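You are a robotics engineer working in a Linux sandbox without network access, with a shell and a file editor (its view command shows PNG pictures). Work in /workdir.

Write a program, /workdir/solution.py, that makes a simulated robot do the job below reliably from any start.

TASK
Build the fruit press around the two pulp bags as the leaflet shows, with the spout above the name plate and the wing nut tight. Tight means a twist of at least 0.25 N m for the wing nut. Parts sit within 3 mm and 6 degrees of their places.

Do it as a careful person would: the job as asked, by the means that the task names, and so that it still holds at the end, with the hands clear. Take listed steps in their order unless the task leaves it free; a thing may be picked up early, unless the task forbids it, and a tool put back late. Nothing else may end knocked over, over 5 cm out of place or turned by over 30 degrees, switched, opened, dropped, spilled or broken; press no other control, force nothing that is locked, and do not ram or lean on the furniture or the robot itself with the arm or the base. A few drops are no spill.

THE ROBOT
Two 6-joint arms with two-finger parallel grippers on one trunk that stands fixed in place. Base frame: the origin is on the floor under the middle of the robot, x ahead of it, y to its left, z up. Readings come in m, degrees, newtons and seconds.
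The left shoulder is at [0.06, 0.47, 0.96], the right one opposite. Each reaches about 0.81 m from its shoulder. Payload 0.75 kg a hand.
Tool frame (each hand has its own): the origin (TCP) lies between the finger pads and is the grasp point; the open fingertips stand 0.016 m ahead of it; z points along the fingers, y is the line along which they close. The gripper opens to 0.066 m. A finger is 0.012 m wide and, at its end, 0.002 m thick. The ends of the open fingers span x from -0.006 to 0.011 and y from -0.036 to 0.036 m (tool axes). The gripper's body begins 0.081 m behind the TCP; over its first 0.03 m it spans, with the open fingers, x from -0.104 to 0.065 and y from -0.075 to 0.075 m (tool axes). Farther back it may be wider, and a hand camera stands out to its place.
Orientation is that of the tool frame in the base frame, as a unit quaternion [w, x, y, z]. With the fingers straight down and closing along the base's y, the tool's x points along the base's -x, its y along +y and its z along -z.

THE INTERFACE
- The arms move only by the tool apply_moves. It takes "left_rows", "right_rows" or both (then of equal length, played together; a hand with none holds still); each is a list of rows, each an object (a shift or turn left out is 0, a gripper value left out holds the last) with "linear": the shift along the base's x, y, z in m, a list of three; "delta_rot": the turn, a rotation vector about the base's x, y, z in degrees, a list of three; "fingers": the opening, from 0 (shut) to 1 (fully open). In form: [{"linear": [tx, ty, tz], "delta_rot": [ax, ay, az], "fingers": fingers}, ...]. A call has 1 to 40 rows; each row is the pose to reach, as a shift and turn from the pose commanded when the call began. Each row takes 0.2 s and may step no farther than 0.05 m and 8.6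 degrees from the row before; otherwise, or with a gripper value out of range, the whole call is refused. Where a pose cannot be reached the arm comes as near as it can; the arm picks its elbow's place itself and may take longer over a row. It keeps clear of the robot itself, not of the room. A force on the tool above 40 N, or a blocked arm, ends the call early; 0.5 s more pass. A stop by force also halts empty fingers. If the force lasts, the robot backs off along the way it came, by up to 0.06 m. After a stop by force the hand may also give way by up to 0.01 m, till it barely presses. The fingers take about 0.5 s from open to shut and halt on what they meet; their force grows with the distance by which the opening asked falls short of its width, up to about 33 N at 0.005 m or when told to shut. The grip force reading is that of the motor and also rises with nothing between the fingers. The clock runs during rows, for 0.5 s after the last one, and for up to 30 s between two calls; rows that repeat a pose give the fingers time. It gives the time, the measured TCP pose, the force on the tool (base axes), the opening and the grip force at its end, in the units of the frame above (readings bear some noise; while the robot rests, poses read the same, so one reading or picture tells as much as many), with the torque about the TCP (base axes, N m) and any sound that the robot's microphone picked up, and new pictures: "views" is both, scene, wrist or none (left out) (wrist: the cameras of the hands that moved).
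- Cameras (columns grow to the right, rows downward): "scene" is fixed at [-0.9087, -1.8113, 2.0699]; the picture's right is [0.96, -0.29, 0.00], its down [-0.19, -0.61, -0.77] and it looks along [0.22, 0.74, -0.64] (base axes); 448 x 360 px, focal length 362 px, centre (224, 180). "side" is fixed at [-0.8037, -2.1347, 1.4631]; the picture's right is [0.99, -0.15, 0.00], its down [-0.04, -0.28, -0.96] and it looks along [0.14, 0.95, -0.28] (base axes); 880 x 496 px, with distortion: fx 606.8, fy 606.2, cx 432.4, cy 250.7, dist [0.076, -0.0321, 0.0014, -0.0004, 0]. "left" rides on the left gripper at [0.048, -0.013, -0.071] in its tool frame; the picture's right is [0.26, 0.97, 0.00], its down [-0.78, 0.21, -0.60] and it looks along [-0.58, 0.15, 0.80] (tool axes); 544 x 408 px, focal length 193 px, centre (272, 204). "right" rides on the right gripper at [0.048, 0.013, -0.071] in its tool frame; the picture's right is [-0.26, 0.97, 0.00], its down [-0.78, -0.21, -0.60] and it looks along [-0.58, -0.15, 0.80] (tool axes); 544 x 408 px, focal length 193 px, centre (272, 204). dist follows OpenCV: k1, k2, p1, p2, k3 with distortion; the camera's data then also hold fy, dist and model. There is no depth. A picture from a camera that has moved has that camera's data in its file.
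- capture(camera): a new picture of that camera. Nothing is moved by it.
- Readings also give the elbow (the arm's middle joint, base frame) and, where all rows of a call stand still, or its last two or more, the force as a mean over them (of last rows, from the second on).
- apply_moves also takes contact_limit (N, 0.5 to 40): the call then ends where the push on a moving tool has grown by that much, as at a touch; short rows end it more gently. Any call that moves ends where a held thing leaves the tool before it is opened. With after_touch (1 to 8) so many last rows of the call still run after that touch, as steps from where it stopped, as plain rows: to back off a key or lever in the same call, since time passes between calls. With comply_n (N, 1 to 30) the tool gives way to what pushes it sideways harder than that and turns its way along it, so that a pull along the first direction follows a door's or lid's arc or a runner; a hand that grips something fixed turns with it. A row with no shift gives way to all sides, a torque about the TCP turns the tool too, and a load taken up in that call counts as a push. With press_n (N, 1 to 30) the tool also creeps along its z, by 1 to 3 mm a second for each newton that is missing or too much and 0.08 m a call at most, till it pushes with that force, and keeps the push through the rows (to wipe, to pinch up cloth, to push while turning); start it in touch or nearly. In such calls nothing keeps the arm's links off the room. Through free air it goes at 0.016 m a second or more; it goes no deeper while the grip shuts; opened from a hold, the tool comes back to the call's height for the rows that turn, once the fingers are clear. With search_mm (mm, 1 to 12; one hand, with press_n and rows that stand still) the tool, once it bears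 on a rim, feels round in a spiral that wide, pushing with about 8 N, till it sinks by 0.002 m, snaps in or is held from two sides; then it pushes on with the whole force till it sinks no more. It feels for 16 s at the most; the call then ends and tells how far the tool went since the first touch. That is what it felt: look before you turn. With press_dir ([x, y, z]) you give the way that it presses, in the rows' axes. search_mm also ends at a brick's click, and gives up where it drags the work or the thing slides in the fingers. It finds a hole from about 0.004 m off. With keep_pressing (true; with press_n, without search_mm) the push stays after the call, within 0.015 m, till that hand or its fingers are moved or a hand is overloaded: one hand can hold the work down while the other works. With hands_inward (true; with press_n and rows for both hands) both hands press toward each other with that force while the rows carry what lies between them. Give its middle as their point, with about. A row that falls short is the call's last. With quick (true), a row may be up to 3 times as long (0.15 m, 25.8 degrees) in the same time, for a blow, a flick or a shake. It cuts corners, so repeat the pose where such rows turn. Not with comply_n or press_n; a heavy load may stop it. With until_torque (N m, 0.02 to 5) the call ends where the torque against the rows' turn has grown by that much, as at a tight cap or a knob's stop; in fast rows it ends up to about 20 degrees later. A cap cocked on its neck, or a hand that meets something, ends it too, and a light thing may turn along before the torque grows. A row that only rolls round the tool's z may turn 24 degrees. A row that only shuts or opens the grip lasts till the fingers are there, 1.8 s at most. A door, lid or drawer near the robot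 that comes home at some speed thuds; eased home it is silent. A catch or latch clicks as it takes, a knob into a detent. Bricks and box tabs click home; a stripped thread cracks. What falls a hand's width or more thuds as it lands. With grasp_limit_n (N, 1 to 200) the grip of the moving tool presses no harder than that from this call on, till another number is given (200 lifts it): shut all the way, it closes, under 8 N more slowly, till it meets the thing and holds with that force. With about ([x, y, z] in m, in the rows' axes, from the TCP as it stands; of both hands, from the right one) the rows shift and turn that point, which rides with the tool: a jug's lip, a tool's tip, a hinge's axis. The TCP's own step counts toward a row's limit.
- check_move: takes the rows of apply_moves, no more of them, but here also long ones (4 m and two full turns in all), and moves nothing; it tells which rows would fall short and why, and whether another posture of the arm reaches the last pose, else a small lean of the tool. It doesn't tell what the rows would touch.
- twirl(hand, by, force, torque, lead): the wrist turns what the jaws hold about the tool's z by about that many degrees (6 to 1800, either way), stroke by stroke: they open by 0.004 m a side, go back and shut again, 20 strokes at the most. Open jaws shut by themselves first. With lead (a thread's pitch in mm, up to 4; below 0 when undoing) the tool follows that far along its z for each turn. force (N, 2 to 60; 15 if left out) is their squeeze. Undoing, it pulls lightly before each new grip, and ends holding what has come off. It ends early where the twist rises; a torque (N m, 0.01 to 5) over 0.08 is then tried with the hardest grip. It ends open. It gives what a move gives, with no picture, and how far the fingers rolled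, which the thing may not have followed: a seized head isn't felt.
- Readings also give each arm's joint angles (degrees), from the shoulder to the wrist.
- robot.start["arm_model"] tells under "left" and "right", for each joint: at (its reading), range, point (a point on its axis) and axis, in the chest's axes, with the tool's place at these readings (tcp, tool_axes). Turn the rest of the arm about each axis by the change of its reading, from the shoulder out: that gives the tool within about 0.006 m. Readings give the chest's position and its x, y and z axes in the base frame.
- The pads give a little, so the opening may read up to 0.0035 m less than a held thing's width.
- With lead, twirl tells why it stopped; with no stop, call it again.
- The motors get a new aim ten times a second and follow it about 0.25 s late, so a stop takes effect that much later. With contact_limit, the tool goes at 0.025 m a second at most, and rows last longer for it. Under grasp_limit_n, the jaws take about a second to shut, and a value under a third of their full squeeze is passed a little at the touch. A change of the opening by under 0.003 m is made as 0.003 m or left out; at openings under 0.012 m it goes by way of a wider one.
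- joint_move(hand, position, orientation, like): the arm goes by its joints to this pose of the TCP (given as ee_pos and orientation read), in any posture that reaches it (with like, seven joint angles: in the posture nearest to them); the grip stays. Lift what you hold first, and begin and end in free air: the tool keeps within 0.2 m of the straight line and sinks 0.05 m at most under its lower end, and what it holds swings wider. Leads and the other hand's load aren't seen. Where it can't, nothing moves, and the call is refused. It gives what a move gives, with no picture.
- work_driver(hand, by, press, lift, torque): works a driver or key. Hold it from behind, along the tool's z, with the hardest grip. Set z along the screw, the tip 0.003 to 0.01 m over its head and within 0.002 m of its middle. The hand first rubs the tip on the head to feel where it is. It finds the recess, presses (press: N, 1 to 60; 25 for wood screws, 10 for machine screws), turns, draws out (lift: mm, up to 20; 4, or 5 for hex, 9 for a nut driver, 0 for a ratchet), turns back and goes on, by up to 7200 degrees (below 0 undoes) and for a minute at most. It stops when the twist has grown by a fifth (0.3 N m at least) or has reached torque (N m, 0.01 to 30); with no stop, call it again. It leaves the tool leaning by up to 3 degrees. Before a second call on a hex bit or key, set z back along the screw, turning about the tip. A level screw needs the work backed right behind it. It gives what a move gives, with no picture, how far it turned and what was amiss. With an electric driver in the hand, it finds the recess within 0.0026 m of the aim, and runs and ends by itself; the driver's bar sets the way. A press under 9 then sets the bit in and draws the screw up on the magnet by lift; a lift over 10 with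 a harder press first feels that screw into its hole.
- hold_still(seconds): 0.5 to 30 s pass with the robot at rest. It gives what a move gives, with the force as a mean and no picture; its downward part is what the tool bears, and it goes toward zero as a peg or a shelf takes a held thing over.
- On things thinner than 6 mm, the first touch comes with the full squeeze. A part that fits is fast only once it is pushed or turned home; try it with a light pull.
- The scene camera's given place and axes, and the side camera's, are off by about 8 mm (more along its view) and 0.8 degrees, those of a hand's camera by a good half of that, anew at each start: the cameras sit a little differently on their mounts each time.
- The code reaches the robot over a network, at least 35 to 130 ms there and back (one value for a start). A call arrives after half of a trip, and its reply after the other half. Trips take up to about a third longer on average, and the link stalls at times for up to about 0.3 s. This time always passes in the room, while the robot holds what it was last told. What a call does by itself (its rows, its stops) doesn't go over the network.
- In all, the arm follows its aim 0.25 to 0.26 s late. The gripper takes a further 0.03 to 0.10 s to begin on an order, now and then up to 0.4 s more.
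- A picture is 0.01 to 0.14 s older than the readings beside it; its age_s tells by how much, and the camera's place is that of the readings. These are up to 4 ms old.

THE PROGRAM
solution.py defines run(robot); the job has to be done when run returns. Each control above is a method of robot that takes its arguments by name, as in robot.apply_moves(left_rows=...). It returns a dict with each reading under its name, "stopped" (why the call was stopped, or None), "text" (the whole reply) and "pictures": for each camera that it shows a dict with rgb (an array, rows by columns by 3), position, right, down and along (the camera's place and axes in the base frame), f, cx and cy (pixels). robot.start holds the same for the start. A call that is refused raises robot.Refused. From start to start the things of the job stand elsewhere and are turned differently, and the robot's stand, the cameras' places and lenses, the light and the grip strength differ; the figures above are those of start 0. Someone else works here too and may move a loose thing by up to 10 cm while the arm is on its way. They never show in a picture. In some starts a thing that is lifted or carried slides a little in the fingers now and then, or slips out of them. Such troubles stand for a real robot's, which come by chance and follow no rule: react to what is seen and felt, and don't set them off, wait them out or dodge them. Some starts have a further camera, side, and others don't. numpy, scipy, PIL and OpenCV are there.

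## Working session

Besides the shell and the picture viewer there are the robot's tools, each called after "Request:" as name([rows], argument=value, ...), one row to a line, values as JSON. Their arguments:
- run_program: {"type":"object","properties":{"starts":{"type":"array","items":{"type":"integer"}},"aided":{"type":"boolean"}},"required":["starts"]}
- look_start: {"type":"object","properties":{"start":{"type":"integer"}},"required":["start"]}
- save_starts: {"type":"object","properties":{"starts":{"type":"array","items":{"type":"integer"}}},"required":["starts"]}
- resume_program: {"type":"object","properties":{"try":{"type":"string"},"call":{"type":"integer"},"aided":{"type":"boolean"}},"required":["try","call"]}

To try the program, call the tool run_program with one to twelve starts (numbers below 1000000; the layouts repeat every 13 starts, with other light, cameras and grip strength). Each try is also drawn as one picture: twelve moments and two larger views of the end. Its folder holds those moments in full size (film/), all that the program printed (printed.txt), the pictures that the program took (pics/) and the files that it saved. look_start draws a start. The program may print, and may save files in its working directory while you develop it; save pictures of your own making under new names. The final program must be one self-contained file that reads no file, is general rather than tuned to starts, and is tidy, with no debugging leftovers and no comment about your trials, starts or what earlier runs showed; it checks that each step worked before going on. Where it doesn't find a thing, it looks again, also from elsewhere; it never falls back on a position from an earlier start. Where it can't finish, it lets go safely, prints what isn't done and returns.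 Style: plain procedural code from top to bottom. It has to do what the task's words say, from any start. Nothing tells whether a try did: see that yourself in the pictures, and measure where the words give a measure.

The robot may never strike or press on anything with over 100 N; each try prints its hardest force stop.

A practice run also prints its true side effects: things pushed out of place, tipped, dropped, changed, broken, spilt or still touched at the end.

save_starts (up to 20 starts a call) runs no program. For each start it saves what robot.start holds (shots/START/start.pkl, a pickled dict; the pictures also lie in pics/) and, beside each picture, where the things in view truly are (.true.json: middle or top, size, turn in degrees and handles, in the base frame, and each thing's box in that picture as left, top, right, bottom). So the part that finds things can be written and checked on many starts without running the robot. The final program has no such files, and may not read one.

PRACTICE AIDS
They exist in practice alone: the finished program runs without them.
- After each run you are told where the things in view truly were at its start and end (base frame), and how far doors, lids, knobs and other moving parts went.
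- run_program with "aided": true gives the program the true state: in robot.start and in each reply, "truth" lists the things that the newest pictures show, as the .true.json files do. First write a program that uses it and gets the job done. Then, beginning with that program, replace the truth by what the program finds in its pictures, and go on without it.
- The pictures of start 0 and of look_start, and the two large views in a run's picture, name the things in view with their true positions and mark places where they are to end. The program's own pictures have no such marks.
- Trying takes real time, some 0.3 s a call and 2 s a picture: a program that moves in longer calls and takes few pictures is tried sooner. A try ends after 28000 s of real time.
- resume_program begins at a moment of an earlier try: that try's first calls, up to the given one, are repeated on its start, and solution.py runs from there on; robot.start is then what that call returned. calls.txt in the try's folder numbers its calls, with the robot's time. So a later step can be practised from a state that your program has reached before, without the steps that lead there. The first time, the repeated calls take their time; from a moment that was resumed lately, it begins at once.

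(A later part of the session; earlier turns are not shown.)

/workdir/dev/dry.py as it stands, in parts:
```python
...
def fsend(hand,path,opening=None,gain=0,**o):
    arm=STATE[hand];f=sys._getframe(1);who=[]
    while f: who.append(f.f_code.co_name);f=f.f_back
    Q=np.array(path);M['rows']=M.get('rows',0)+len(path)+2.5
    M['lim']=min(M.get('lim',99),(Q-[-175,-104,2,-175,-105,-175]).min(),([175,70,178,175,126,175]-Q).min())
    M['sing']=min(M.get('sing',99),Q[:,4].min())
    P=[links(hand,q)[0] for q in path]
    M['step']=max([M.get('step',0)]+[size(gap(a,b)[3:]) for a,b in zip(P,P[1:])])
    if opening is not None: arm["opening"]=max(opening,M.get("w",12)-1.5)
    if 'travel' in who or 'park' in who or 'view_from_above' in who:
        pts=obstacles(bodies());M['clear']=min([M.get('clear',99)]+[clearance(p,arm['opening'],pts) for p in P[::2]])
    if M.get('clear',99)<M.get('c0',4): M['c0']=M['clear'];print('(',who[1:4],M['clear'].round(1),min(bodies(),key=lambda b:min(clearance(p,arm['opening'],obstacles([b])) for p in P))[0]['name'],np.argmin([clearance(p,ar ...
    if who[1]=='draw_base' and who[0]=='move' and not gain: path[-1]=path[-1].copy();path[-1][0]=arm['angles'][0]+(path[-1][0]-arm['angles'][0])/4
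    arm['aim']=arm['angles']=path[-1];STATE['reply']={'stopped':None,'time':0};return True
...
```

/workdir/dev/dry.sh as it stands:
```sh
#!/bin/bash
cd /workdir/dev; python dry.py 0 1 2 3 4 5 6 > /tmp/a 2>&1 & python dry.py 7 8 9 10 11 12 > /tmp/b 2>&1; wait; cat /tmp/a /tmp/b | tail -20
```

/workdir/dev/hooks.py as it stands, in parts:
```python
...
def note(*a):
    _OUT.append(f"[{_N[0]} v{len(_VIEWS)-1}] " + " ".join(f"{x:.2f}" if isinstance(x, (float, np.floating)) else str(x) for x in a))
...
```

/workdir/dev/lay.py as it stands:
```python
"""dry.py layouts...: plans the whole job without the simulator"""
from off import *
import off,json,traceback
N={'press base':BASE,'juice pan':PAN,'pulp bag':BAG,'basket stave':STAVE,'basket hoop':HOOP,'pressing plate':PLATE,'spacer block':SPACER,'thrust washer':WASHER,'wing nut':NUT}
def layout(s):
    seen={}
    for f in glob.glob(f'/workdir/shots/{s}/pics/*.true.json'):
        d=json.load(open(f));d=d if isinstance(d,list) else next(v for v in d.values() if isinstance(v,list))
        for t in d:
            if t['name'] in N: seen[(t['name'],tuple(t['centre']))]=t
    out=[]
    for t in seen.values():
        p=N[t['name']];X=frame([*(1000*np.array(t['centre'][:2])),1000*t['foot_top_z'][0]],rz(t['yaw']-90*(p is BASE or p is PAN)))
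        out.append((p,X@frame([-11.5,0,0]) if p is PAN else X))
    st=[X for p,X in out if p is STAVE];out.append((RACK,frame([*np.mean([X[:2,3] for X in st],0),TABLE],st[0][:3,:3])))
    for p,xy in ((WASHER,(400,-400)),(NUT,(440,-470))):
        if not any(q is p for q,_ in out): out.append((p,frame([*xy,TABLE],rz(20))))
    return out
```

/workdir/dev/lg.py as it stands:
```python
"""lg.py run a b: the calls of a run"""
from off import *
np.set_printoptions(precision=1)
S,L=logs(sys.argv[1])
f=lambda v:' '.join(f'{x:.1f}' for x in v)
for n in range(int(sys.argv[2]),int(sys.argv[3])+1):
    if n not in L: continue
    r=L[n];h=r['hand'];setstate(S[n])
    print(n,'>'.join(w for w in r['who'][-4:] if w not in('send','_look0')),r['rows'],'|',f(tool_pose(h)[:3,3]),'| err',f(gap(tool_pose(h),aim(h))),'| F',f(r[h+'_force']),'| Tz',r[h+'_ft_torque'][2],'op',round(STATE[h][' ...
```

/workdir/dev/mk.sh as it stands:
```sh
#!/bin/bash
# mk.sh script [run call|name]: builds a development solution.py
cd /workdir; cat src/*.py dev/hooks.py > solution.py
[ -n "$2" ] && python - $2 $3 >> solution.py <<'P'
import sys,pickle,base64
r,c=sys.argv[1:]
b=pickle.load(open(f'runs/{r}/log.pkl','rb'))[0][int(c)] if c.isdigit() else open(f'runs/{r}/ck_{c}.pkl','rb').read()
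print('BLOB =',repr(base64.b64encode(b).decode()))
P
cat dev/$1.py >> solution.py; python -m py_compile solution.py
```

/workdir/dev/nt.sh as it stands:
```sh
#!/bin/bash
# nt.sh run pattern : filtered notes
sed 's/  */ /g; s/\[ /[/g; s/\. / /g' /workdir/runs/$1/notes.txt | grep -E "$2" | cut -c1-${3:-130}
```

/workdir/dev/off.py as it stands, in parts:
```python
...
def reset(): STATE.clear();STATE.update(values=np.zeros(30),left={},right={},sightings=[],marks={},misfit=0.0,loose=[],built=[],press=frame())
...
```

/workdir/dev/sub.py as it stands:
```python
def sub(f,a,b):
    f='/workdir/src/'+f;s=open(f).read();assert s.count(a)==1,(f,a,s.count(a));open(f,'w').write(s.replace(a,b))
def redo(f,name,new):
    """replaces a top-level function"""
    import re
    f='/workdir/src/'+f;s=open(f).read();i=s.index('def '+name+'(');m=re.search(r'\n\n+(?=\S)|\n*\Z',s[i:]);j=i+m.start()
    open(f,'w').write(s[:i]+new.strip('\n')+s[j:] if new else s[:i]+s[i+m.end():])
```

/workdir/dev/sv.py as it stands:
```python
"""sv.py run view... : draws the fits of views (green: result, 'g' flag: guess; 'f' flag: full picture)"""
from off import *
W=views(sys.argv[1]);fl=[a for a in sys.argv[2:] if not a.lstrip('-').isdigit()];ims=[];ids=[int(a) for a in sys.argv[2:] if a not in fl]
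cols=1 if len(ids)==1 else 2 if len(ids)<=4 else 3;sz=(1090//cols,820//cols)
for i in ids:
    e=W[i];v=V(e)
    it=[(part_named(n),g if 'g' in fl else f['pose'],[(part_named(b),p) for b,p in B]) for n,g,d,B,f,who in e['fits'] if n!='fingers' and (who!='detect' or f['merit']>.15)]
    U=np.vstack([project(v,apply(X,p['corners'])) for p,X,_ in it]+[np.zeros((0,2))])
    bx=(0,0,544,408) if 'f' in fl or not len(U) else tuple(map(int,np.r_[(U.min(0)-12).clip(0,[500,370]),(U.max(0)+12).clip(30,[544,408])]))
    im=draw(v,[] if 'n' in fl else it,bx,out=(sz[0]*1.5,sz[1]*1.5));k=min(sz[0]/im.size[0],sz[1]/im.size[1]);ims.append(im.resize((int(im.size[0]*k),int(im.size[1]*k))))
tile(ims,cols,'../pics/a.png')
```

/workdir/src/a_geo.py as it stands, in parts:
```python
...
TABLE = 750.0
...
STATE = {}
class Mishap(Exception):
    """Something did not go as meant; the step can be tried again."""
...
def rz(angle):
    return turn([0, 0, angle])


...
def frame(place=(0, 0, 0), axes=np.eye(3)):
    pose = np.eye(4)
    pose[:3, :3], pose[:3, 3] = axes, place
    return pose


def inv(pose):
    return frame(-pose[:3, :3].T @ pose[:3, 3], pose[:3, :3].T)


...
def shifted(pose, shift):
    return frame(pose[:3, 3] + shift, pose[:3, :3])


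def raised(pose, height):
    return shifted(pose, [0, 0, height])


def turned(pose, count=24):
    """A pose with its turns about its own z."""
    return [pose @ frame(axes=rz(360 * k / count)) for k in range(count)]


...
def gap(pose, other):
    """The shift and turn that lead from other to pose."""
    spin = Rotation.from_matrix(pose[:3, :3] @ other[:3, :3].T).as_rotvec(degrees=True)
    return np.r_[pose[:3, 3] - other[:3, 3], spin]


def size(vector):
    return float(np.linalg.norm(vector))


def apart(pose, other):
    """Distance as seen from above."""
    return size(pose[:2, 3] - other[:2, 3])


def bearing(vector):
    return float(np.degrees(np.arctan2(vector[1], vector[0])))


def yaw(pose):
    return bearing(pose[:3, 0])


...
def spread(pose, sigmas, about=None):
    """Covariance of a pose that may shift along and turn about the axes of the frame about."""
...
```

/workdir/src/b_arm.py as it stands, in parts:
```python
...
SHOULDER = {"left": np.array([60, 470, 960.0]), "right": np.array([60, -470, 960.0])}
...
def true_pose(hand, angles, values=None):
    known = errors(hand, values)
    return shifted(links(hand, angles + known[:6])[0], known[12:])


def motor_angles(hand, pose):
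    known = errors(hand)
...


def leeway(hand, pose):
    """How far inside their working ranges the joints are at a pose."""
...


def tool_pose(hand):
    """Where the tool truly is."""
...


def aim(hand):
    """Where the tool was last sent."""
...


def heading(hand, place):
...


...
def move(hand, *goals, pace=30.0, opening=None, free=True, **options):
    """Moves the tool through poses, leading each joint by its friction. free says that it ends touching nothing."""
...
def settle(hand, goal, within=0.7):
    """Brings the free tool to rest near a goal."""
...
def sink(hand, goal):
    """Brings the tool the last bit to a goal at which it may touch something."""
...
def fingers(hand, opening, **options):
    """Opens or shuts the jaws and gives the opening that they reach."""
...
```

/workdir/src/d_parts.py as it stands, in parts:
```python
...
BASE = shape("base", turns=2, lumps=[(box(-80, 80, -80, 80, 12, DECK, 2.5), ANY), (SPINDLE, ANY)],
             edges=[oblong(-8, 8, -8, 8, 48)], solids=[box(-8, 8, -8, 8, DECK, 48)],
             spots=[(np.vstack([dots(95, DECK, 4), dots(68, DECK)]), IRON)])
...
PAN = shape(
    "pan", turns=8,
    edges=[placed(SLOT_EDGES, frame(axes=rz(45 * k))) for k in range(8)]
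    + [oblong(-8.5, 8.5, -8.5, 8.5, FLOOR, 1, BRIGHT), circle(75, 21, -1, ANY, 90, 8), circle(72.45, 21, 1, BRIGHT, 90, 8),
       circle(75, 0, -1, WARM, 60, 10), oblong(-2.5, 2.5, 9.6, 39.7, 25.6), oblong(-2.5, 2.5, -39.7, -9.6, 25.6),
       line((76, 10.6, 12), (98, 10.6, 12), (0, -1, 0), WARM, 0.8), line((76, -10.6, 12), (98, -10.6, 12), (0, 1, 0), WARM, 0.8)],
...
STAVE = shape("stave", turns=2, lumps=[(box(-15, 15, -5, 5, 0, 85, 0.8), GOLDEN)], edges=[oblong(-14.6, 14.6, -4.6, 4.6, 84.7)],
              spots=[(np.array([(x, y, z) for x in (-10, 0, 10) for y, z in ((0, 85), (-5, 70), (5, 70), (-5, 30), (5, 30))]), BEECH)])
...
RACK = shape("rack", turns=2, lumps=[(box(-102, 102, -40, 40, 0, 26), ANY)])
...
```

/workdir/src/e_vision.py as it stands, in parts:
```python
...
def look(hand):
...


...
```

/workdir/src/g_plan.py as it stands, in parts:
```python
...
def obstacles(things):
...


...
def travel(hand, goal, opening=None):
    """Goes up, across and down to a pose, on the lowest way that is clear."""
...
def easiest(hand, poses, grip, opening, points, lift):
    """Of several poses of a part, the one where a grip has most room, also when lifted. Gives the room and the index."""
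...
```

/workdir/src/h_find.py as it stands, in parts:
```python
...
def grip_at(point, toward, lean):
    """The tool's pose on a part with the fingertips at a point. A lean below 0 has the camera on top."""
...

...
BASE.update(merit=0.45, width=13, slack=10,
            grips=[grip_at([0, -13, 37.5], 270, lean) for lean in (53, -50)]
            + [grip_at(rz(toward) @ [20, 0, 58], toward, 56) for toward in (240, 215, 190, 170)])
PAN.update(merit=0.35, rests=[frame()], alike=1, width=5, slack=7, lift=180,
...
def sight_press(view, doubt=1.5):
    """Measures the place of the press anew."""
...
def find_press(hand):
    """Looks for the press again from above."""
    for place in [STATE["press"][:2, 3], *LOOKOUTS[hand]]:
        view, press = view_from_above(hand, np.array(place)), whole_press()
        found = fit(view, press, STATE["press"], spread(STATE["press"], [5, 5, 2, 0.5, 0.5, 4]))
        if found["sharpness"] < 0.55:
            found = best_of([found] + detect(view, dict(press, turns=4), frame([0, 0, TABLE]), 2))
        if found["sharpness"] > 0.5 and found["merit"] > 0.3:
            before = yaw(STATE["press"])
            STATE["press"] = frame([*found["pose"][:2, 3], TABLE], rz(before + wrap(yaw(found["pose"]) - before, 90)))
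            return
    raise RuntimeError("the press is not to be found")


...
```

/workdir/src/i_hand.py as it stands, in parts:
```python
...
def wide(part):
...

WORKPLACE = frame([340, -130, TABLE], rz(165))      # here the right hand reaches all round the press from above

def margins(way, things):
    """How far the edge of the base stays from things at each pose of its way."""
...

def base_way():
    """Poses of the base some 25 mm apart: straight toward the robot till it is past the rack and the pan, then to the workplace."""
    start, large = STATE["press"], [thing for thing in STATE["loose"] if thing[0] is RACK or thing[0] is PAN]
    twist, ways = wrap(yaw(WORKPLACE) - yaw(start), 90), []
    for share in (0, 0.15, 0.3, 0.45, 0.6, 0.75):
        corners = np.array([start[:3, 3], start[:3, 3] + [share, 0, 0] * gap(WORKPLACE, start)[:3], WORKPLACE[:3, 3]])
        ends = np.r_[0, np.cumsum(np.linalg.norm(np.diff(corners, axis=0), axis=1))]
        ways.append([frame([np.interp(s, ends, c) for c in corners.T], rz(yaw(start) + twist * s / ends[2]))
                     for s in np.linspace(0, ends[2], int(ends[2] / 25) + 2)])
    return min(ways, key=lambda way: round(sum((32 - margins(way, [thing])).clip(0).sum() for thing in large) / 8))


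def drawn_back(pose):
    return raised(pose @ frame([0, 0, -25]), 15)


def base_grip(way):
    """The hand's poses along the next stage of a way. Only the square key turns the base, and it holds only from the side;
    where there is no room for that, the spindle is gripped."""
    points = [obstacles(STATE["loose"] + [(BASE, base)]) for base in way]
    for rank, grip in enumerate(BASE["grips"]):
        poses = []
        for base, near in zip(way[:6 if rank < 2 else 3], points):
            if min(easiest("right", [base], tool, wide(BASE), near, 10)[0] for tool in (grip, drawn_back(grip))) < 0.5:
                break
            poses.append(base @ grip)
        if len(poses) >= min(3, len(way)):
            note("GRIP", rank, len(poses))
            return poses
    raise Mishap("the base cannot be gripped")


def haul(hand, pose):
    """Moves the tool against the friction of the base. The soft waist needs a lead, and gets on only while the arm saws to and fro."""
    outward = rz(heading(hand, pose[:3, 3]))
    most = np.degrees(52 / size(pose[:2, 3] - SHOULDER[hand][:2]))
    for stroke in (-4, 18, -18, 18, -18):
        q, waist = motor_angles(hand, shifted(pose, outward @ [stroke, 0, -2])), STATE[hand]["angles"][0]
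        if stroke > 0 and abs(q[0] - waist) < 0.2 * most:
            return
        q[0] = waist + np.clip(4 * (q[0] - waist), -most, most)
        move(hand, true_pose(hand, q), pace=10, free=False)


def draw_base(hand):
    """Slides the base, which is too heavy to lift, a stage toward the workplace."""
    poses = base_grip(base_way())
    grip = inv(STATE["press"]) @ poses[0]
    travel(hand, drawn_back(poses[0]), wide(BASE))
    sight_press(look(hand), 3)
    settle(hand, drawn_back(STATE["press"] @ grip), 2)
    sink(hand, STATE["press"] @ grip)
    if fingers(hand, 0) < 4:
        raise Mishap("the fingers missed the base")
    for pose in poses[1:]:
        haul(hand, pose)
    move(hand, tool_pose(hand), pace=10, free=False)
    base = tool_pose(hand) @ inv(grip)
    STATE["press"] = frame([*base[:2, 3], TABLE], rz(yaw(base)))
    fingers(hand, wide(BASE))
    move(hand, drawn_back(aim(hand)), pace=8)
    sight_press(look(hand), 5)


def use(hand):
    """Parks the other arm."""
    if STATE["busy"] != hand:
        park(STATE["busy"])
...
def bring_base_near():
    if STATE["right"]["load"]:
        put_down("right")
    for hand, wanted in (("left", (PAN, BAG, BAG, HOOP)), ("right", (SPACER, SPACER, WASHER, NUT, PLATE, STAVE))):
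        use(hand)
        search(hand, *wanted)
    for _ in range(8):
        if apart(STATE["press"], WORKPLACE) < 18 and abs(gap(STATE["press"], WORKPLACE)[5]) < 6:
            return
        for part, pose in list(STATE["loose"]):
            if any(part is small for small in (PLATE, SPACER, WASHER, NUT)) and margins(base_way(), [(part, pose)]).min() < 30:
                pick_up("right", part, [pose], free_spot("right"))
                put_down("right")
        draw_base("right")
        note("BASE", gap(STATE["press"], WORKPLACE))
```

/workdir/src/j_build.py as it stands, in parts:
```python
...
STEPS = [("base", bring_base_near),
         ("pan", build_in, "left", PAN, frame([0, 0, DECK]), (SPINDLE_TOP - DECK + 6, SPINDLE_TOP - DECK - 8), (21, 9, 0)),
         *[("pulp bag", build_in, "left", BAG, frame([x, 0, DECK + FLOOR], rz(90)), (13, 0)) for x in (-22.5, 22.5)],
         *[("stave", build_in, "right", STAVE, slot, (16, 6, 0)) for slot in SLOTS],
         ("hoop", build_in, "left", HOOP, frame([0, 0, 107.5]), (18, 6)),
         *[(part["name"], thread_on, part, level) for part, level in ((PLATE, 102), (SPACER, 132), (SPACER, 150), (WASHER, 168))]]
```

```bash
cd /workdir/dev; grep -o "STOPPED.*" ../runs/024_start3/notes.txt | head -1; python lg.py 024_start3 150 151 1; cat > w3.py <<'E'
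from lay import *
def ok(W):
    reset();worst=[]
    for st in STEPS[1:13]:
        hand,part,place=st[2:5]
        goals=[W@p for p in turned(place,1 if part is STAVE else min(12,part['alike']))]
        worst.append((max(min(leeway(hand,G@g),leeway(hand,raised(G@g,part['lift']))) for G in goals for g in part['grips'][:1 if part is STAVE else 4]),st[0][:2]))
    v,n=min(worst);return '#' if v>1 else '+' if v>-3 else {'pa':'p','pu':'b','st':'s','ho':'h'}[n]
print('yaw 145..205 step 5; x=',list(range(300,440,20)))
for y in range(-80,-230,-20): print(y,' '.join(''.join(ok(frame([x,y,TABLE],rz(a))) for a in range(145,210,5)) for x in range(300,440,20)))
E
python w3.py
```

```text
STOPPED stopped in row 9 (right hand): the force on the tool passed its limit at 40 N (the readings are from after the stop); the commanded pose is now the measured one
150 bring_base_near>draw_base>fingers 6 | 348.1 -164.6 800.8 | err 0.6 -0.8 -0.5 0.1 -0.1 -0.3 | F 0.3 1.7 -0.3 | Tz -0.24 op 17.8 | dq -0.1 0.1 0.1 0.5 0.2 -0.4 q [  34   26  135  132   37 -165]
151 draw_base>haul>move 11 | 349.5 -160.8 801.0 | err 0.0 0.0 0.0 0.0 0.0 0.0 | F -4.0 -5.7 7.2 | Tz -0.29 op 17.8 | dq 0.0 0.0 0.0 0.0 0.0 0.0 q [  34   26  134  130   36 -163]
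yaw 145..205 step 5; x= [300, 320, 340, 360, 380, 400, 420]
-80 sss+###+ssssp sss++#+sssssp sssssssssssss sssssssssssss pssssssssssss ppsssssssssss pppssssssssss
-100 sss+###+ssspp ss+####+sss+p ss+###+ssss+p pssssssssssss ppsssssssssss pppssssssssss ppppsssssssss
-120 ss++###+ssspp ss+###+ssss+p ps+###+ssss+p pp+###+sss+#p pppssssssssss pppssssssssss hhhhhhhhhhhhh
-140 ss+###+sssspp ps+###+ssss+p pp+###+sss++p ppp+++ssss+#p hhhhhhhhhhhhh hhhhhhhhhhhhh hhhhhhhhhhhhh
-160 ps+###+ssssp+ pp+++++sss+pp hhhhhhhhhhhhh hhhhhhhhhhhhh hhhhhhhhhhhhh hhhhhhhhhhhhh hhhhhhhhhhhhh
-180 hhhhhhhhhhhhh hhhhhhhhhhhhh hhhhhhhhhhhhh hhhhhhhhhhhhh hhhhhhhhhhhhh hhhhhhhhhhhhh hhhhhhhhhhhhh
-200 hhhhhhhhhhhhh hhhhhhhhhhhhh hhhhhhhhhhhhh hhhhhhhhhhhhh hhhhhhhhhhhhh hhhhhhhhhhhhh hhhhhhhhhhhhh
-220 hhhhhhhhhhhhh hhhhhhhhhhhhh hhhhhhhhhhhhh hhhhhhhhhhhhh hhhhhhhhhhhhh hhhhhhhhhhhhh hhhhhhhhhhhhh
```

```bash
cd /workdir/dev; python - <<'E'
from sub import *
sub('i_hand.py','WORKPLACE = frame([340, -130, TABLE], rz(165))','WORKPLACE = frame([330, -118, TABLE], rz(168))')
sub('h_find.py','''grips=[grip_at([0, -13, 37.5], 270, lean) for lean in (53, -50)]
            + [grip_at(rz(toward) @ [20, 0, 58], toward, 56) for toward in (240, 215, 190, 170)])''',
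'''grips=[grip_at(rz(toward) @ [13, 0, 37.5], toward, lean) for lean in (53, -50) for toward in (270, 180)],
            spindle_grips=[grip_at(rz(toward) @ [20, 0, 58], toward, 56) for toward in (255, 240, 215, 190, 170)])''')
redo('i_hand.py','base_way','''
def base_way():
    """Poses of the base some 22 mm apart: straight toward the robot till it is past the rack and the pan, then to the workplace.
    The arm cannot push it across its reach, and can turn it only while it slides."""
    def cost(way):
        along, across, _ = np.abs([gap(b, a)[:3] @ rz(heading("right", a[:3, 3])) for a, b in zip(way, way[1:])]).T
        return (across - along).clip(0).sum() + sum((32 - margins(way, [thing])).clip(0).sum() for thing in large)

    start, large = STATE["press"], [thing for thing in STATE["loose"] if thing[0] is RACK or thing[0] is PAN]
    twist, ways = gap(WORKPLACE, start)[5], []
    for ahead in np.linspace(0, gap(WORKPLACE, start)[0], 7) if apart(start, WORKPLACE) > 3 * abs(twist) else [45]:
        corners = np.array([start[:3, 3], start[:3, 3] + [ahead, 0, 0], WORKPLACE[:3, 3]])
        ends = np.r_[0, np.cumsum(np.linalg.norm(np.diff(corners, axis=0), axis=1))]
        ways.append([frame([np.interp(s, ends, c) for c in corners.T], rz(yaw(start) + twist * min(1, 1.4 * s / ends[2])))
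                     for s in np.linspace(0, ends[2], int(ends[2] / 22) + 2)])
    return min(ways, key=cost)
''')
redo('i_hand.py','base_grip','''
def base_grip(hand, way):
    """The hand's poses along the next stage of a way. The square key turns the base, but holds only where a jaw pushes it;
    where there is no room for that, the spindle is gripped."""
    points = [obstacles(STATE["loose"] + [(BASE, base)]) for base in way]
    for grips, count, squareness in ((BASE["grips"], 7, 0.6), (BASE["spindle_grips"], 3, 0)):
        for grip in grips:
            poses = []
            for base, near in zip(way[:count], points):
                step = gap(base, way[len(poses) - 1])[:3] * bool(poses)
                room = min(easiest(hand, [base], tool, wide(BASE), near, 10)[0] for tool in (grip, drawn_back(grip)))
                if room < 0.5 or abs(step @ (base @ grip)[:3, 1]) < squareness * size(step):
                    break
                poses.append(base @ grip)
            if len(poses) >= min(3, len(way)):
                note("GRIP", "sk"[count > 3] + str(int(bearing(grip[:3, 2]) % 360 + .5)), len(poses))
                return poses
    raise Mishap("the base cannot be gripped")
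''')
redo('i_hand.py','haul','')
redo('i_hand.py','draw_base','''
def draw_base(hand):
    """Slides the base, which is too heavy to lift, a stage toward the workplace."""
    poses = base_grip(hand, base_way())
    grip = inv(STATE["press"]) @ poses[0]
    travel(hand, drawn_back(poses[0]), wide(BASE))
    sight_press(look(hand), 3)
    settle(hand, drawn_back(STATE["press"] @ grip), 2)
    sink(hand, STATE["press"] @ grip)
    if fingers(hand, 0) < 4:
        raise Mishap("the fingers missed the base")
    for pose in poses[1:] + poses[-1:]:
        q, waist = motor_angles(hand, pose), STATE[hand]["angles"][0]
        most = min(6.2, np.degrees(55 / size(pose[:2, 3] - SHOULDER[hand][:2])))
        q[0] = waist + np.clip(4 * (q[0] - waist), -most, most)     # the waist is soft and needs a lead
        move(hand, true_pose(hand, q), pace=10, free=False)
    move(hand, tool_pose(hand), pace=10, free=False)
    base = tool_pose(hand) @ inv(grip)
    STATE["press"] = frame([*base[:2, 3], TABLE], rz(yaw(base)))
    fingers(hand, wide(BASE))
    move(hand, drawn_back(aim(hand)), pace=8)
    find_press(hand)
''')
sub('i_hand.py','''WORKPLACE) < 18 and abs(gap(STATE["press"], WORKPLACE)[5]) < 6:''','''WORKPLACE) < 20 and abs(gap(STATE["press"], WORKPLACE)[5]) < 7:''')
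sub('i_hand.py','for _ in range(8):','for _ in range(10):')
sub('h_find.py','spread(STATE["press"], [5, 5, 2, 0.5, 0.5, 4]))\n        if found["sharpness"] < 0.55:','spread(STATE["press"], [5, 5, 2, 0.5, 0.5, 7]))\n        if found["sharpness"] < 0.6:')
E
./dry.sh | cut -c1-130
```

```text
0: s255x2 k270x3 k180x6 k180x2 room 3.9 stave; clear 12.1 pulp bag; lim 5.9 stave; sing 18.7 pulp bag; step 6.6 stave; t 1199
1: s255x2 k270x6 k270x4 room 3.9 stave; clear 12.1 pulp bag; lim 5.9 stave; sing 16.0 pulp bag; step 6.7 hoop; t 1165
2: s255x2 k270x6 s215x2 k180x2 room 3.9 stave; clear 8.6 stave; lim 5.9 stave; sing 18.0 stave; step 6.9 pulp bag; t 1168
3: s240x2 k270x6 k270x3 k180x4 room 3.9 stave; clear 11.9 base; lim 5.9 stave; sing 15.9 stave; step 6.8 stave; t 1188
4: s255x2 k270x6 k270x3 room 3.9 stave; clear 5.7 base; lim 5.9 stave; sing 17.0 pulp bag; step 6.6 hoop; t 1130
5: k270x6 k270x4 room 3.9 stave; clear 12.1 pulp bag; lim 5.9 stave; sing 19.0 pulp bag; step 6.7 pulp bag; t 1142
6: s255x2 k270x6 k270x3 room 3.9 stave; clear 11.6 stave; lim 5.9 stave; sing 16.5 stave; step 6.7 stave; t 1136
7: k270x6 k270x2 room 3.9 stave; clear 12.1 pulp bag; lim 5.9 stave; sing 18.4 stave; step 6.8 stave; t 1096
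8: k270x6 ( ['travel', 'draw_base', 'bring_base_near'] 3.3 stave 34 38) k270x3 room 3.9 stave; clear 3.3 base; lim 5.9 stave; sing
9: k270x6 k270x5 room 3.9 stave; clear 7.2 base; lim 5.0 base; sing 15.7 pulp bag; step 7.0 pulp bag; t 1121
10: k270x6 k270x2 room 3.9 stave; clear 12.1 pulp bag; lim 5.9 stave; sing 17.8 pulp bag; step 6.8 hoop; t 1100
11: s240x2 s255x2 k270x6 k270x2 k180x3 room 3.9 stave; clear 7.5 base; lim 3.5 pan; sing 17.9 stave; step 7.0 pulp bag; t 1223
12: k270x6 k270x2 room 3.9 stave; clear 11.8 stave; lim 5.9 stave; sing 19.5 stave; step 6.7 hoop; t 1088
```

```bash
cd /workdir/dev; sed -i 's/if room < 0.5 or abs(step/if room < 2.5 or abs(step/' ../src/i_hand.py; ./dry.sh | sed 's/room.*clear/clear/; s/; lim.*//'; ./mk.sh s5
```

```text
0: s255x2 k270x2 k180x6 k180x3 clear 12.1 pulp bag
1: s255x2 k270x2 s255x2 s255x2 s215x2 s215x2 clear 12.0 pulp bag
2: s255x2 s255x2 s255x2 s255x2 s215x2 k180x2 clear 8.6 stave
3: s240x2 s255x2 s255x2 s255x2 s255x2 s190x2 k180x3 clear 11.7 base
4: s240x2 s255x2 s255x2 s255x2 s215x2 s215x2 clear 12.1 stave
5: k270x2 s255x2 s255x2 s255x2 s215x2 clear 12.0 pulp bag
6: s255x2 s255x2 s255x2 s255x2 s215x2 s215x2 clear 11.4 stave
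7: s255x2 s255x2 s255x2 s215x2 clear 11.9 pulp bag
8: s255x2 s255x2 s255x2 s215x2 clear 11.4 stave
9: s255x2 s255x2 s255x2 s255x2 s215x2 s215x2 clear 12.6 pulp bag
10: s255x2 s255x2 s255x2 s215x2 clear 12.0 pulp bag
11: s215x2 s255x2 s255x2 s255x2 s255x2 s190x2 s215x2 k180x3 clear 11.6 base
12: s255x2 s255x2 s215x2 s215x2 clear 10.6 stave
```

```bash
cd /workdir/dev; python - <<'E'
from sub import *
sub('i_hand.py','''                room = min(easiest(hand, [base], tool, wide(BASE), near, 10)[0] for tool in (grip, drawn_back(grip)))
                if room < 2.5 or''','''                room, before = [easiest(hand, [base], tool, wide(BASE), near, 10)[0] for tool in (grip, drawn_back(grip))]
                if room < 0.5 or before < 2 or''')
E
./dry.sh | sed 's/room.*clear/clear/; s/; lim.*//'; ./mk.sh s5
```

```text
0: s255x2 k270x3 k180x6 k180x2 clear 12.1 pulp bag
1: s255x2 k270x6 k270x4 clear 12.1 pulp bag
2: s255x2 k270x6 s215x2 k180x2 clear 8.6 stave
3: s240x2 k270x6 k270x3 k180x4 clear 11.9 base
4: s255x2 k270x6 k270x3 clear 5.7 base
5: k270x6 k270x4 clear 12.1 pulp bag
6: s255x2 k270x6 k270x3 clear 11.6 stave
7: k270x6 k270x2 clear 12.1 pulp bag
8: s255x2 k270x6 clear 9.4 stave
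9: k270x6 k270x5 clear 7.2 base
10: k270x6 k270x2 clear 12.1 pulp bag
11: s215x2 s255x2 k270x6 k270x2 k180x3 clear 11.8 base
12: k270x6 k270x2 clear 11.8 stave
```

Request:
run_program(starts=[0,3,11])

```text
start 0: the program ran to its end; ended at 2194 s after 786 calls; force stops 0; side effects: none; picture: runs/025_start0/film.png
truly, at the start (base frame, m): press base middle [0.547, 0.023, 0.851], turned -88.0 degrees; juice pan middle [0.541, 0.205, 0.763], turned -86.0 degrees; pulp bag middle [0.634, 0.364, 0.781], turned -2.0 degrees; pulp bag middle [0.636, 0.424, 0.781], turned -2.0 degrees; basket stave middle [0.557, -0.141, 0.798], turned -71.0 degrees; basket stave middle [0.574, -0.19, 0.798], turned -71.0 degrees; basket stave middle [0.591, -0.239, 0.798], turned -71.0 degrees; basket stave middle [0.607, -0.288, 0.798], turned -71.0 degrees; basket stave middle [0.611, -0.123, 0.798], turned -71.0 degrees; basket stave middle [0.627, -0.172, 0.798], turned -71.0 degrees; basket stave middle [0.644, -0.221, 0.798], turned -71.0 degrees; basket stave middle [0.66, -0.271, 0.798], turned -71.0 degrees; basket hoop middle [0.46, 0.425, 0.758], turned -72.0 degrees; pressing plate middle [0.496, -0.42, 0.765], turned -75.0 degrees; spacer block middle [0.484, -0.102, 0.759], turned -88.0 degrees; spacer block middle [0.484, -0.171, 0.759], turned -106.0 degrees
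truly, at the end (base frame, m): press base middle [0.339, -0.115, 0.851], turned -103.0 degrees; juice pan middle [0.328, -0.112, 0.795], turned -105.0 degrees; pulp bag middle [0.362, -0.123, 0.826], turned -106.0 degrees; pulp bag middle [0.319, -0.113, 0.826], turned -103.0 degrees; basket stave middle [0.314, -0.073, 0.829], turned -149.0 degrees; basket stave middle [0.387, -0.127, 0.829], turned 75.0 degrees; basket stave middle [0.351, -0.068, 0.829], turned 166.0 degrees; basket stave middle [0.381, -0.09, 0.829], turned 120.0 degrees; basket stave middle [0.297, -0.14, 0.829], turned -59.0 degrees; basket stave middle [0.326, -0.163, 0.829], turned -14.0 degrees; basket stave middle [0.292, -0.103, 0.829], turned -104.0 degrees; basket stave middle [0.364, -0.157, 0.829], turned 31.0 degrees; basket hoop middle [0.339, -0.116, 0.866], turned 149.0 degrees; pressing plate middle [0.34, -0.115, 0.868], turned -26.0 degrees; spacer block middle [0.339, -0.115, 0.892], turned -163.0 degrees; spacer block middle [0.338, -0.116, 0.91], turned -92.0 degrees

start 3: the program ran to its end; ended at 691 s after 240 calls; force stops 3, the hardest at 40 N; side effects: press base is still touched; picture: runs/025_start3/film.png
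truly, at the start (base frame, m): press base middle [0.561, -0.191, 0.851], turned -86.0 degrees; juice pan middle [0.506, 0.014, 0.763], turned -88.0 degrees; pulp bag middle [0.711, 0.178, 0.781], turned 14.0 degrees; pulp bag middle [0.696, 0.236, 0.781], turned 14.0 degrees; basket stave middle [0.564, -0.336, 0.798], turned -89.0 degrees; basket stave middle [0.565, -0.388, 0.798], turned -89.0 degrees; basket stave middle [0.566, -0.44, 0.798], turned -89.0 degrees; basket stave middle [0.567, -0.492, 0.798], turned -89.0 degrees; basket stave middle [0.62, -0.335, 0.798], turned -89.0 degrees; basket stave middle [0.621, -0.387, 0.798], turned -89.0 degrees; basket stave middle [0.622, -0.439, 0.798], turned -89.0 degrees; basket stave middle [0.623, -0.491, 0.798], turned -89.0 degrees; basket hoop middle [0.419, 0.235, 0.758], turned -88.0 degrees; pressing plate middle [0.537, -0.585, 0.765], turned -79.0 degrees; spacer block middle [0.402, -0.247, 0.759], turned -91.0 degrees; spacer block middle [0.49, -0.349, 0.759], turned -91.0 degrees
truly, at the end (base frame, m): press base middle [0.34, -0.19, 0.851], turned -95.0 degrees; juice pan middle [0.506, 0.014, 0.763], turned -88.0 degrees; pulp bag middle [0.711, 0.178, 0.781], turned 14.0 degrees; pulp bag middle [0.696, 0.236, 0.781], turned 14.0 degrees; basket stave middle [0.564, -0.336, 0.798], turned -89.0 degrees; basket stave middle [0.565, -0.388, 0.798], turned -89.0 degrees; basket stave middle [0.566, -0.44, 0.798], turned -89.0 degrees; basket stave middle [0.567, -0.492, 0.798], turned -89.0 degrees; basket stave middle [0.62, -0.335, 0.798], turned -89.0 degrees; basket stave middle [0.621, -0.387, 0.798], turned -89.0 degrees; basket stave middle [0.622, -0.439, 0.798], turned -89.0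 degrees; basket stave middle [0.623, -0.491, 0.798], turned -89.0 degrees; basket hoop middle [0.419, 0.235, 0.758], turned -88.0 degrees; pressing plate middle [0.537, -0.585, 0.765], turned -79.0 degrees; spacer block middle [0.275, -0.462, 0.759], turned -119.0 degrees; spacer block middle [0.49, -0.349, 0.759], turned -91.0 degrees
RuntimeError: stopped in row 5 (right hand): the force on the tool passed its limit at 40 N (the readings are from after the stop); the commanded pose

start 11: the program ran to its end; ended at 747 s after 261 calls; force stops 3, the hardest at 40 N; side effects: press base is still touched; picture: runs/025_start11/film.png
truly, at the start (base frame, m): press base middle [0.577, -0.181, 0.851], turned -78.0 degrees; juice pan middle [0.541, 0.009, 0.763], turned -92.0 degrees; pulp bag middle [0.665, 0.178, 0.781], turned 12.0 degrees; pulp bag middle [0.653, 0.237, 0.781], turned 12.0 degrees; basket stave middle [0.573, -0.328, 0.798], turned -85.0 degrees; basket stave middle [0.577, -0.38, 0.798], turned -85.0 degrees; basket stave middle [0.582, -0.432, 0.798], turned -85.0 degrees; basket stave middle [0.586, -0.484, 0.798], turned -85.0 degrees; basket stave middle [0.629, -0.323, 0.798], turned -85.0 degrees; basket stave middle [0.633, -0.375, 0.798], turned -85.0 degrees; basket stave middle [0.638, -0.427, 0.798], turned -85.0 degrees; basket stave middle [0.642, -0.479, 0.798], turned -85.0 degrees; basket hoop middle [0.375, 0.186, 0.758], turned -73.0 degrees; pressing plate middle [0.494, -0.623, 0.765], turned -121.0 degrees; spacer block middle [0.501, -0.325, 0.759], turned -92.0 degrees; spacer block middle [0.49, -0.455, 0.759], turned -109.0 degrees
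truly, at the end (base frame, m): press base middle [0.343, -0.181, 0.851], turned -91.0 degrees; juice pan middle [0.541, 0.009, 0.763], turned -92.0 degrees; pulp bag middle [0.665, 0.178, 0.781], turned 12.0 degrees; pulp bag middle [0.653, 0.237, 0.781], turned 12.0 degrees; basket stave middle [0.573, -0.328, 0.798], turned -85.0 degrees; basket stave middle [0.577, -0.38, 0.798], turned -85.0 degrees; basket stave middle [0.582, -0.432, 0.798], turned -85.0 degrees; basket stave middle [0.586, -0.484, 0.798], turned -85.0 degrees; basket stave middle [0.629, -0.323, 0.798], turned -85.0 degrees; basket stave middle [0.633, -0.375, 0.798], turned -85.0 degrees; basket stave middle [0.638, -0.427, 0.798], turned -85.0 degrees; basket stave middle [0.642, -0.479, 0.798], turned -85.0 degrees; basket hoop middle [0.375, 0.186, 0.758], turned -73.0 degrees; pressing plate middle [0.494, -0.623, 0.765], turned -121.0 degrees; spacer block middle [0.279, -0.397, 0.759], turned -78.0 degrees; spacer block middle [0.49, -0.455, 0.759], turned -109.0 degrees
RuntimeError: stopped in row 5 (right hand): the force on the tool passed its limit at 40 N (the readings are from after the stop); the commanded pose
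```

View /workdir/runs/025_start0/film.png

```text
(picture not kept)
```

```bash
cd /workdir/dev; ./nt.sh 025_start0 "MISHAP|SITS|TEXT|BASE|GRIP|real" 100; ./nt.sh 025_start0 "down" | awk '{printf "%s:%s ", $4, $7}'; echo; ./nt.sh 025_start3 "MISHAP|BASE|GRIP" 70
```

```text
[121 v28] GRIP s255 3
[138 v30] BASE [192.7 130.6 0 0 0 11.9]
[138 v30] GRIP s255 3
[155 v32] BASE [170 118.7 0 0 0 10.3]
[155 v32] GRIP k270 4
[173 v34] BASE [134.9 102.7 0 0 0 5.8]
[173 v34] GRIP k270 5
[192 v36] BASE [71.4 61 0 0 0 0.4]
[192 v36] GRIP k270 6
[212 v38] BASE [6.6 3.9 0 0 0 -1.6]
[267 v47] SITS pan 0.50 [0.2 -0.7 2.2 0.1 -0.2 -0.3]
[298 v51] SITS pulp bag 0.53 [0.6 -0.2 1 -0.4 -0.4 -0.5]
[326 v56] SITS pulp bag 0.48 [0.6 -1.5 1.9 0.3 -0.5 0.3]
[374 v63] SITS stave 0.43 [0 0.3 -0.3 -0.4 -0.6 -0.7]
[418 v70] SITS stave 0.46 [0.5 0.2 -0.4 -0.6 -0.3 0.4]
[446 v74] SITS stave 0.50 [0.1 0.3 -0.5 -0.7 -0.9 0.4]
[489 v81] SITS stave 0.50 [-0.6 0.2 0.1 -0.7 -0.3 -0.4]
[519 v86] SITS stave 0.56 [-0.7 0.4 -0.6 -0.5 -0.1 -0.5]
[544 v90] SITS stave 0.45 [0.6 0.1 -0.8 0.5 -0.4 -0 ]
[575 v95] SITS stave 0.57 [-0.6 0.5 -1 -0.8 0.1 0 ]
[613 v101] SITS stave 0.56 [-0.4 0.2 -0.4 -0.5 0.4 -0.5]
[646 v106] SITS hoop 0.70 [-0.3 0.1 0.7 0.2 -0.1 0 ]
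[657 v107] MISHAP stopped in row 13 (right hand): the held thing left the tool; the commanded pose i
[671 v111] MISHAP the pressing plate is not where it was
[708 v119] SITS pressing plate 0.47 [1.2 0.7 -0.8 1.2 -1.1 -0 ]
[736 v123] SITS spacer 0.12 [-1.3 -0.1 -0.2 0.3 -0.6 -0 ]
[760 v127] SITS spacer 0.28 [-1.6 -1.1 -0.5 0.3 -0.8 -0 ]
[786 v131] SITS washer 0.50 [-1.1 0.1 0.5 0.2 -0.2 0 ]
[786 v131] real 1307.63 cpu 108.09
162.00:1.3 9:0.9 0:2.5 0:1.3 0:2 6:0.1 0:0.4 6:0.8 0:0.9 6:0.3 0:0.6 6:-0.1 0:0.7 6:-0.3 0:0.3 6:0 0:0.1 6:0.5 0:-0.3 6:0.1 0:1.4 6:-1.8 92.00:-0.2 0:1.1 62.00:0.5 0:0.2 44.00:-0.2 0:0.5 26.00:-1.2 0:-0.1 
[84 v27] GRIP s240 3
[103 v29] BASE [192.6 -76.4 0 0 0 14.1]
[103 v29] GRIP s255 3
[121 v31] BASE [159.2 -79.2 0 0 0 13.5]
[136 v33] GRIP k270 7
[159 v35] BASE [38.7 -79.5 0 0 0 9.4]
[175 v37] GRIP k270 3
[193 v39] BASE [5.9 -78.2 0 0 0 8 ]
[193 v39] GRIP k180 5
[204 v40] MISHAP stopped in row 5 (right hand): the force on the tool 
[212 v41] GRIP k180 5
[222 v42] MISHAP stopped in row 5 (right hand): the force on the tool 
[230 v43] GRIP k180 5
[240 v44] MISHAP stopped in row 5 (right hand): the force on the tool 
```

```bash
cd /workdir/dev; python lg.py 025_start3 201 204 1 | cut -c1-175; python lg.py 025_start3 145 151 1 | sed 's/bring.*move//'; python lg.py 025_start0 654 657; ./nt.sh 025_start0 "^\[6[5-8]" 90;  python sv.py 025_start0 107 111 119 123 127 131
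```

```text
201 draw_base>sink>shake 13 | 338.7 -197.2 799.3 | err 1.1 2.0 1.1 0.1 0.0 0.0 | F 0.5 0.9 -0.6 | Tz -0.01 op 32.9 | dq -0.1 -0.1 -0.4 0.3 -0.1 -0.5 q [ 67  27 130 -92  47 150
202 bring_base_near>draw_base>fingers 6 | 338.7 -197.2 799.4 | err 1.0 2.1 1.1 0.2 0.0 0.2 | F 2.1 4.0 0.4 | Tz -0.14 op 15.7 | dq -0.1 -0.1 -0.3 0.0 -0.2 -0.3 q [ 67  27 130 
203 bring_base_near>draw_base>move 11 | 338.7 -195.3 799.5 | err 23.1 -37.1 -0.5 -2.4 -0.2 -6.5 | F 2.0 -20.7 7.6 | Tz 0.37 op 16.1 | dq -4.9 -0.1 1.1 1.9 1.7 -1.3 q [ 68  29 
204 bring_base_near>draw_base>move 7 | 339.1 -193.5 799.6 | err 0.0 0.0 0.0 0.0 0.0 0.0 | F -1.3 2.3 2.2 | Tz 0.0 op 16.4 | dq 0.0 0.0 0.0 0.0 0.0 0.0 q [ 69  31 122 -78  54 1
145 bring_base_near>draw_base>fingers 6 | 487.9 -193.8 800.1 | err -1.1 -0.4 -0.0 -0.0 0.2 0.2 | F -3.2 -2.3 -0.3 | Tz -0.17 op 15.7 | dq -0.0 -0.0 0.0 -0.2 0.2 0.1 q [  15   42   95   70   53 -128]
146  9 | 478.7 -196.4 800.6 | err 22.4 -17.5 0.7 -0.4 -1.0 -4.0 | F 10.1 0.6 0.0 | Tz -0.13 op 16.1 | dq -2.5 0.2 -1.0 0.5 -1.4 0.4 q [  15   39  101   74   49 -132]
147  8 | 457.5 -197.5 801.1 | err 30.2 -27.3 1.2 -0.6 -1.4 -5.3 | F 16.8 -5.8 -0.6 | Tz 0.27 op 16.1 | dq -4.1 0.0 -0.9 0.5 -1.5 0.0 q [  16   36  108   79   46 -137]
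148  8 | 434.2 -194.5 801.3 | err 32.8 -27.8 1.4 -0.5 -1.5 -5.8 | F 14.4 -8.3 0.3 | Tz 0.19 op 16.1 | dq -4.5 -0.1 -0.8 0.8 -1.6 -0.2 q [  18   33  114   85   44 -141]
149  7 | 414.6 -194.6 801.8 | err 30.7 -21.8 1.8 -0.3 -1.5 -5.4 | F 14.9 -3.7 -4.9 | Tz 0.08 op 16.4 | dq -3.8 0.0 -1.0 1.4 -1.4 -0.5 q [  19   31  119   91   43 -146]
150  8 | 389.9 -192.8 802.1 | err 31.5 -22.6 2.2 -0.3 -1.4 -5.6 | F 16.0 -4.7 -6.4 | Tz 0.2 op 16.1 | dq -4.3 -0.1 -0.8 1.2 -1.2 -0.5 q [  21   29  125   97   42 -151]
151  7 | 367.9 -192.1 802.7 | err 31.1 -20.3 2.8 -0.1 -1.3 -5.7 | F 14.4 -5.0 -5.2 | Tz 0.16 op 16.4 | dq -4.2 -0.2 -0.7 1.7 -1.1 -0.7 q [  23   27  131  105   41 -156]
654 pick_up>sink>move 10 | 496.7 -419.6 786.3 | err -1.9 0.1 1.5 0.0 0.1 -0.2 | F -4.8 -0.6 -0.2 | Tz -0.02 op 51.7
655 pick_up>sink>shake 13 | 498.7 -418.9 785.5 | err 0.2 0.8 0.7 0.2 -0.3 0.3 | F 2.5 -0.3 -1.6 | Tz 0.0 op 51.7
656 pick_up>close_on>fingers 6 | 498.9 -419.7 785.7 | err 0.4 0.0 0.8 -0.1 -0.3 0.1 | F 0.2 -0.7 -0.3 | Tz -0.06 op 31.7
657 fetch>pick_up>move 13 | 498.5 -419.0 825.7 | err 0.0 0.0 0.0 0.0 0.0 0.0 | F 0.9 0.6 -2.6 | Tz -0.02 op 0.0
[66 v23] sight_loose spacer 0.72 0.77 [0.6 -0.7 -0.1 0 -0 -0 ]
[651 v107] sight_loose pressing plate 0.78 0.79 [1.4 -0.3 1.3 -0.1 -0.3 0 ]
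[657 v107] STOPPED stopped in row 13 (right hand): the held thing left the tool; the comma
[657 v107] MISHAP stopped in row 13 (right hand): the held thing left the tool; the comman
[663 v108] find_press base 0.45 0.53 [-0 -3.1 0.3 0.5 -0.4 0 ]
[668 v110] sight_loose pressing plate 0.86 0.87 [3 0.3 1.1 0 -0.2 -0 ]
[671 v111] sight_loose pressing plate 0.02 0.03 [-1.5 -2.7 0 0 -0 -0 ]
[671 v111] MISHAP the pressing plate is not where it was
[676 v112] find_press base 0.49 0.55 [0.7 -0.1 1.2 0.5 -0.4 -0.2]
[684 v116] sight_loose pressing plate 0.76 0.77 [1.9 0.2 1.5 -0.1 -0.3 0 ]
```

View /workdir/pics/a.png

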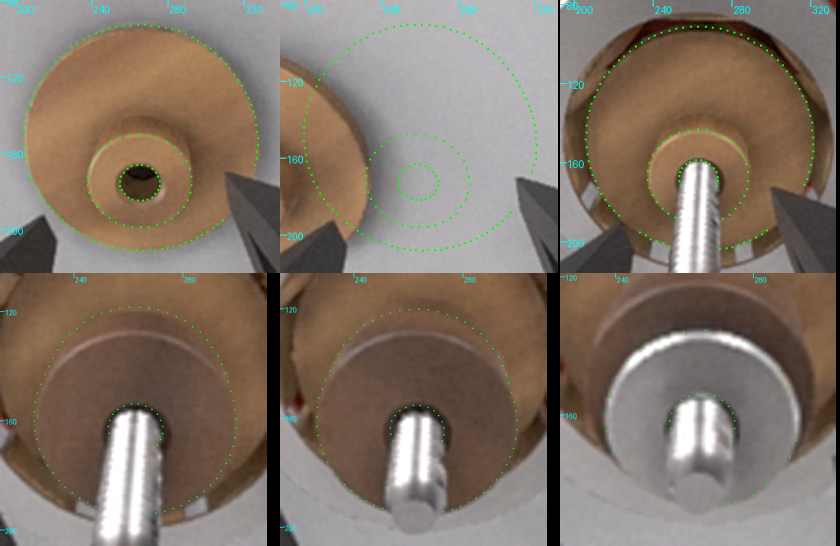

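```bash
cd /workdir/dev; python - <<'E'
from sub import *
sub('i_hand.py','''        q, waist = motor_angles(hand, pose), STATE[hand]["angles"][0]
        most = min(6.2, np.degrees(55 / size(pose[:2, 3] - SHOULDER[hand][:2])))
        q[0] = waist + np.clip(4 * (q[0] - waist), -most, most)     # the waist is soft and needs a lead
        move(hand, true_pose(hand, q), pace=10, free=False)
''','''        haul(hand, pose)
''')
sub('i_hand.py','''def draw_base(hand):''','''def haul(hand, pose):
    """Moves the tool toward a pose against the friction of the base. The soft waist needs a lead,
    and fingers that push outward need a lift or they dig in."""
    outward = rz(heading(hand, pose[:3, 3]))
    along = (gap(pose, tool_pose(hand))[:3] @ outward)[0]
    q = motor_angles(hand, shifted(pose, outward @ [np.clip(along, -33, 25) - along, 0, np.clip(0.6 * along, 0, 11)]))
    most, waist = min(6, np.degrees(55 / size(pose[:2, 3] - SHOULDER[hand][:2]))), STATE[hand]["angles"][0]
    q[0] = waist + np.clip(4 * (q[0] - waist), -most, most)
    move(hand, true_pose(hand, q), pace=10, free=False)


def draw_base(hand):''')
E
sed -i "s/who\[1\]=='draw_base' and who\[0\]=='move' and not gain/who[1]=='haul'/" dry.py; ./mk.sh s6 025_start3 193
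```

```text
(no output)
```

Request:
resume_program(try="025_start3", call=193)

```text
start 3: the program ran to its end; ended at 1043 s after 170 calls; force stops 0; side effects: none; picture: runs/026_start3/film.png
truly, at the start (base frame, m): press base middle [0.561, -0.191, 0.851], turned -86.0 degrees; juice pan middle [0.506, 0.014, 0.763], turned -88.0 degrees; pulp bag middle [0.711, 0.178, 0.781], turned 14.0 degrees; pulp bag middle [0.696, 0.236, 0.781], turned 14.0 degrees; basket stave middle [0.564, -0.336, 0.798], turned -89.0 degrees; basket stave middle [0.565, -0.388, 0.798], turned -89.0 degrees; basket stave middle [0.566, -0.44, 0.798], turned -89.0 degrees; basket stave middle [0.567, -0.492, 0.798], turned -89.0 degrees; basket stave middle [0.62, -0.335, 0.798], turned -89.0 degrees; basket stave middle [0.621, -0.387, 0.798], turned -89.0 degrees; basket stave middle [0.622, -0.439, 0.798], turned -89.0 degrees; basket stave middle [0.623, -0.491, 0.798], turned -89.0 degrees; basket hoop middle [0.419, 0.235, 0.758], turned -88.0 degrees; pressing plate middle [0.537, -0.585, 0.765], turned -79.0 degrees; spacer block middle [0.402, -0.247, 0.759], turned -91.0 degrees; spacer block middle [0.49, -0.349, 0.759], turned -91.0 degrees
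truly, at the end (base frame, m): press base middle [0.328, -0.139, 0.851], turned -100.0 degrees; juice pan middle [0.506, 0.014, 0.763], turned -88.0 degrees; pulp bag middle [0.711, 0.178, 0.781], turned 14.0 degrees; pulp bag middle [0.696, 0.236, 0.781], turned 14.0 degrees; basket stave middle [0.564, -0.336, 0.798], turned -89.0 degrees; basket stave middle [0.565, -0.388, 0.798], turned -89.0 degrees; basket stave middle [0.566, -0.44, 0.798], turned -89.0 degrees; basket stave middle [0.567, -0.492, 0.798], turned -89.0 degrees; basket stave middle [0.62, -0.335, 0.798], turned -89.0 degrees; basket stave middle [0.621, -0.387, 0.798], turned -89.0 degrees; basket stave middle [0.622, -0.439, 0.798], turned -89.0 degrees; basket stave middle [0.623, -0.491, 0.798], turned -89.0 degrees; basket hoop middle [0.419, 0.235, 0.758], turned -88.0 degrees; pressing plate middle [0.537, -0.585, 0.765], turned -79.0 degrees; spacer block middle [0.275, -0.462, 0.759], turned -119.0 degrees; spacer block middle [0.49, -0.349, 0.759], turned -91.0 degrees
```

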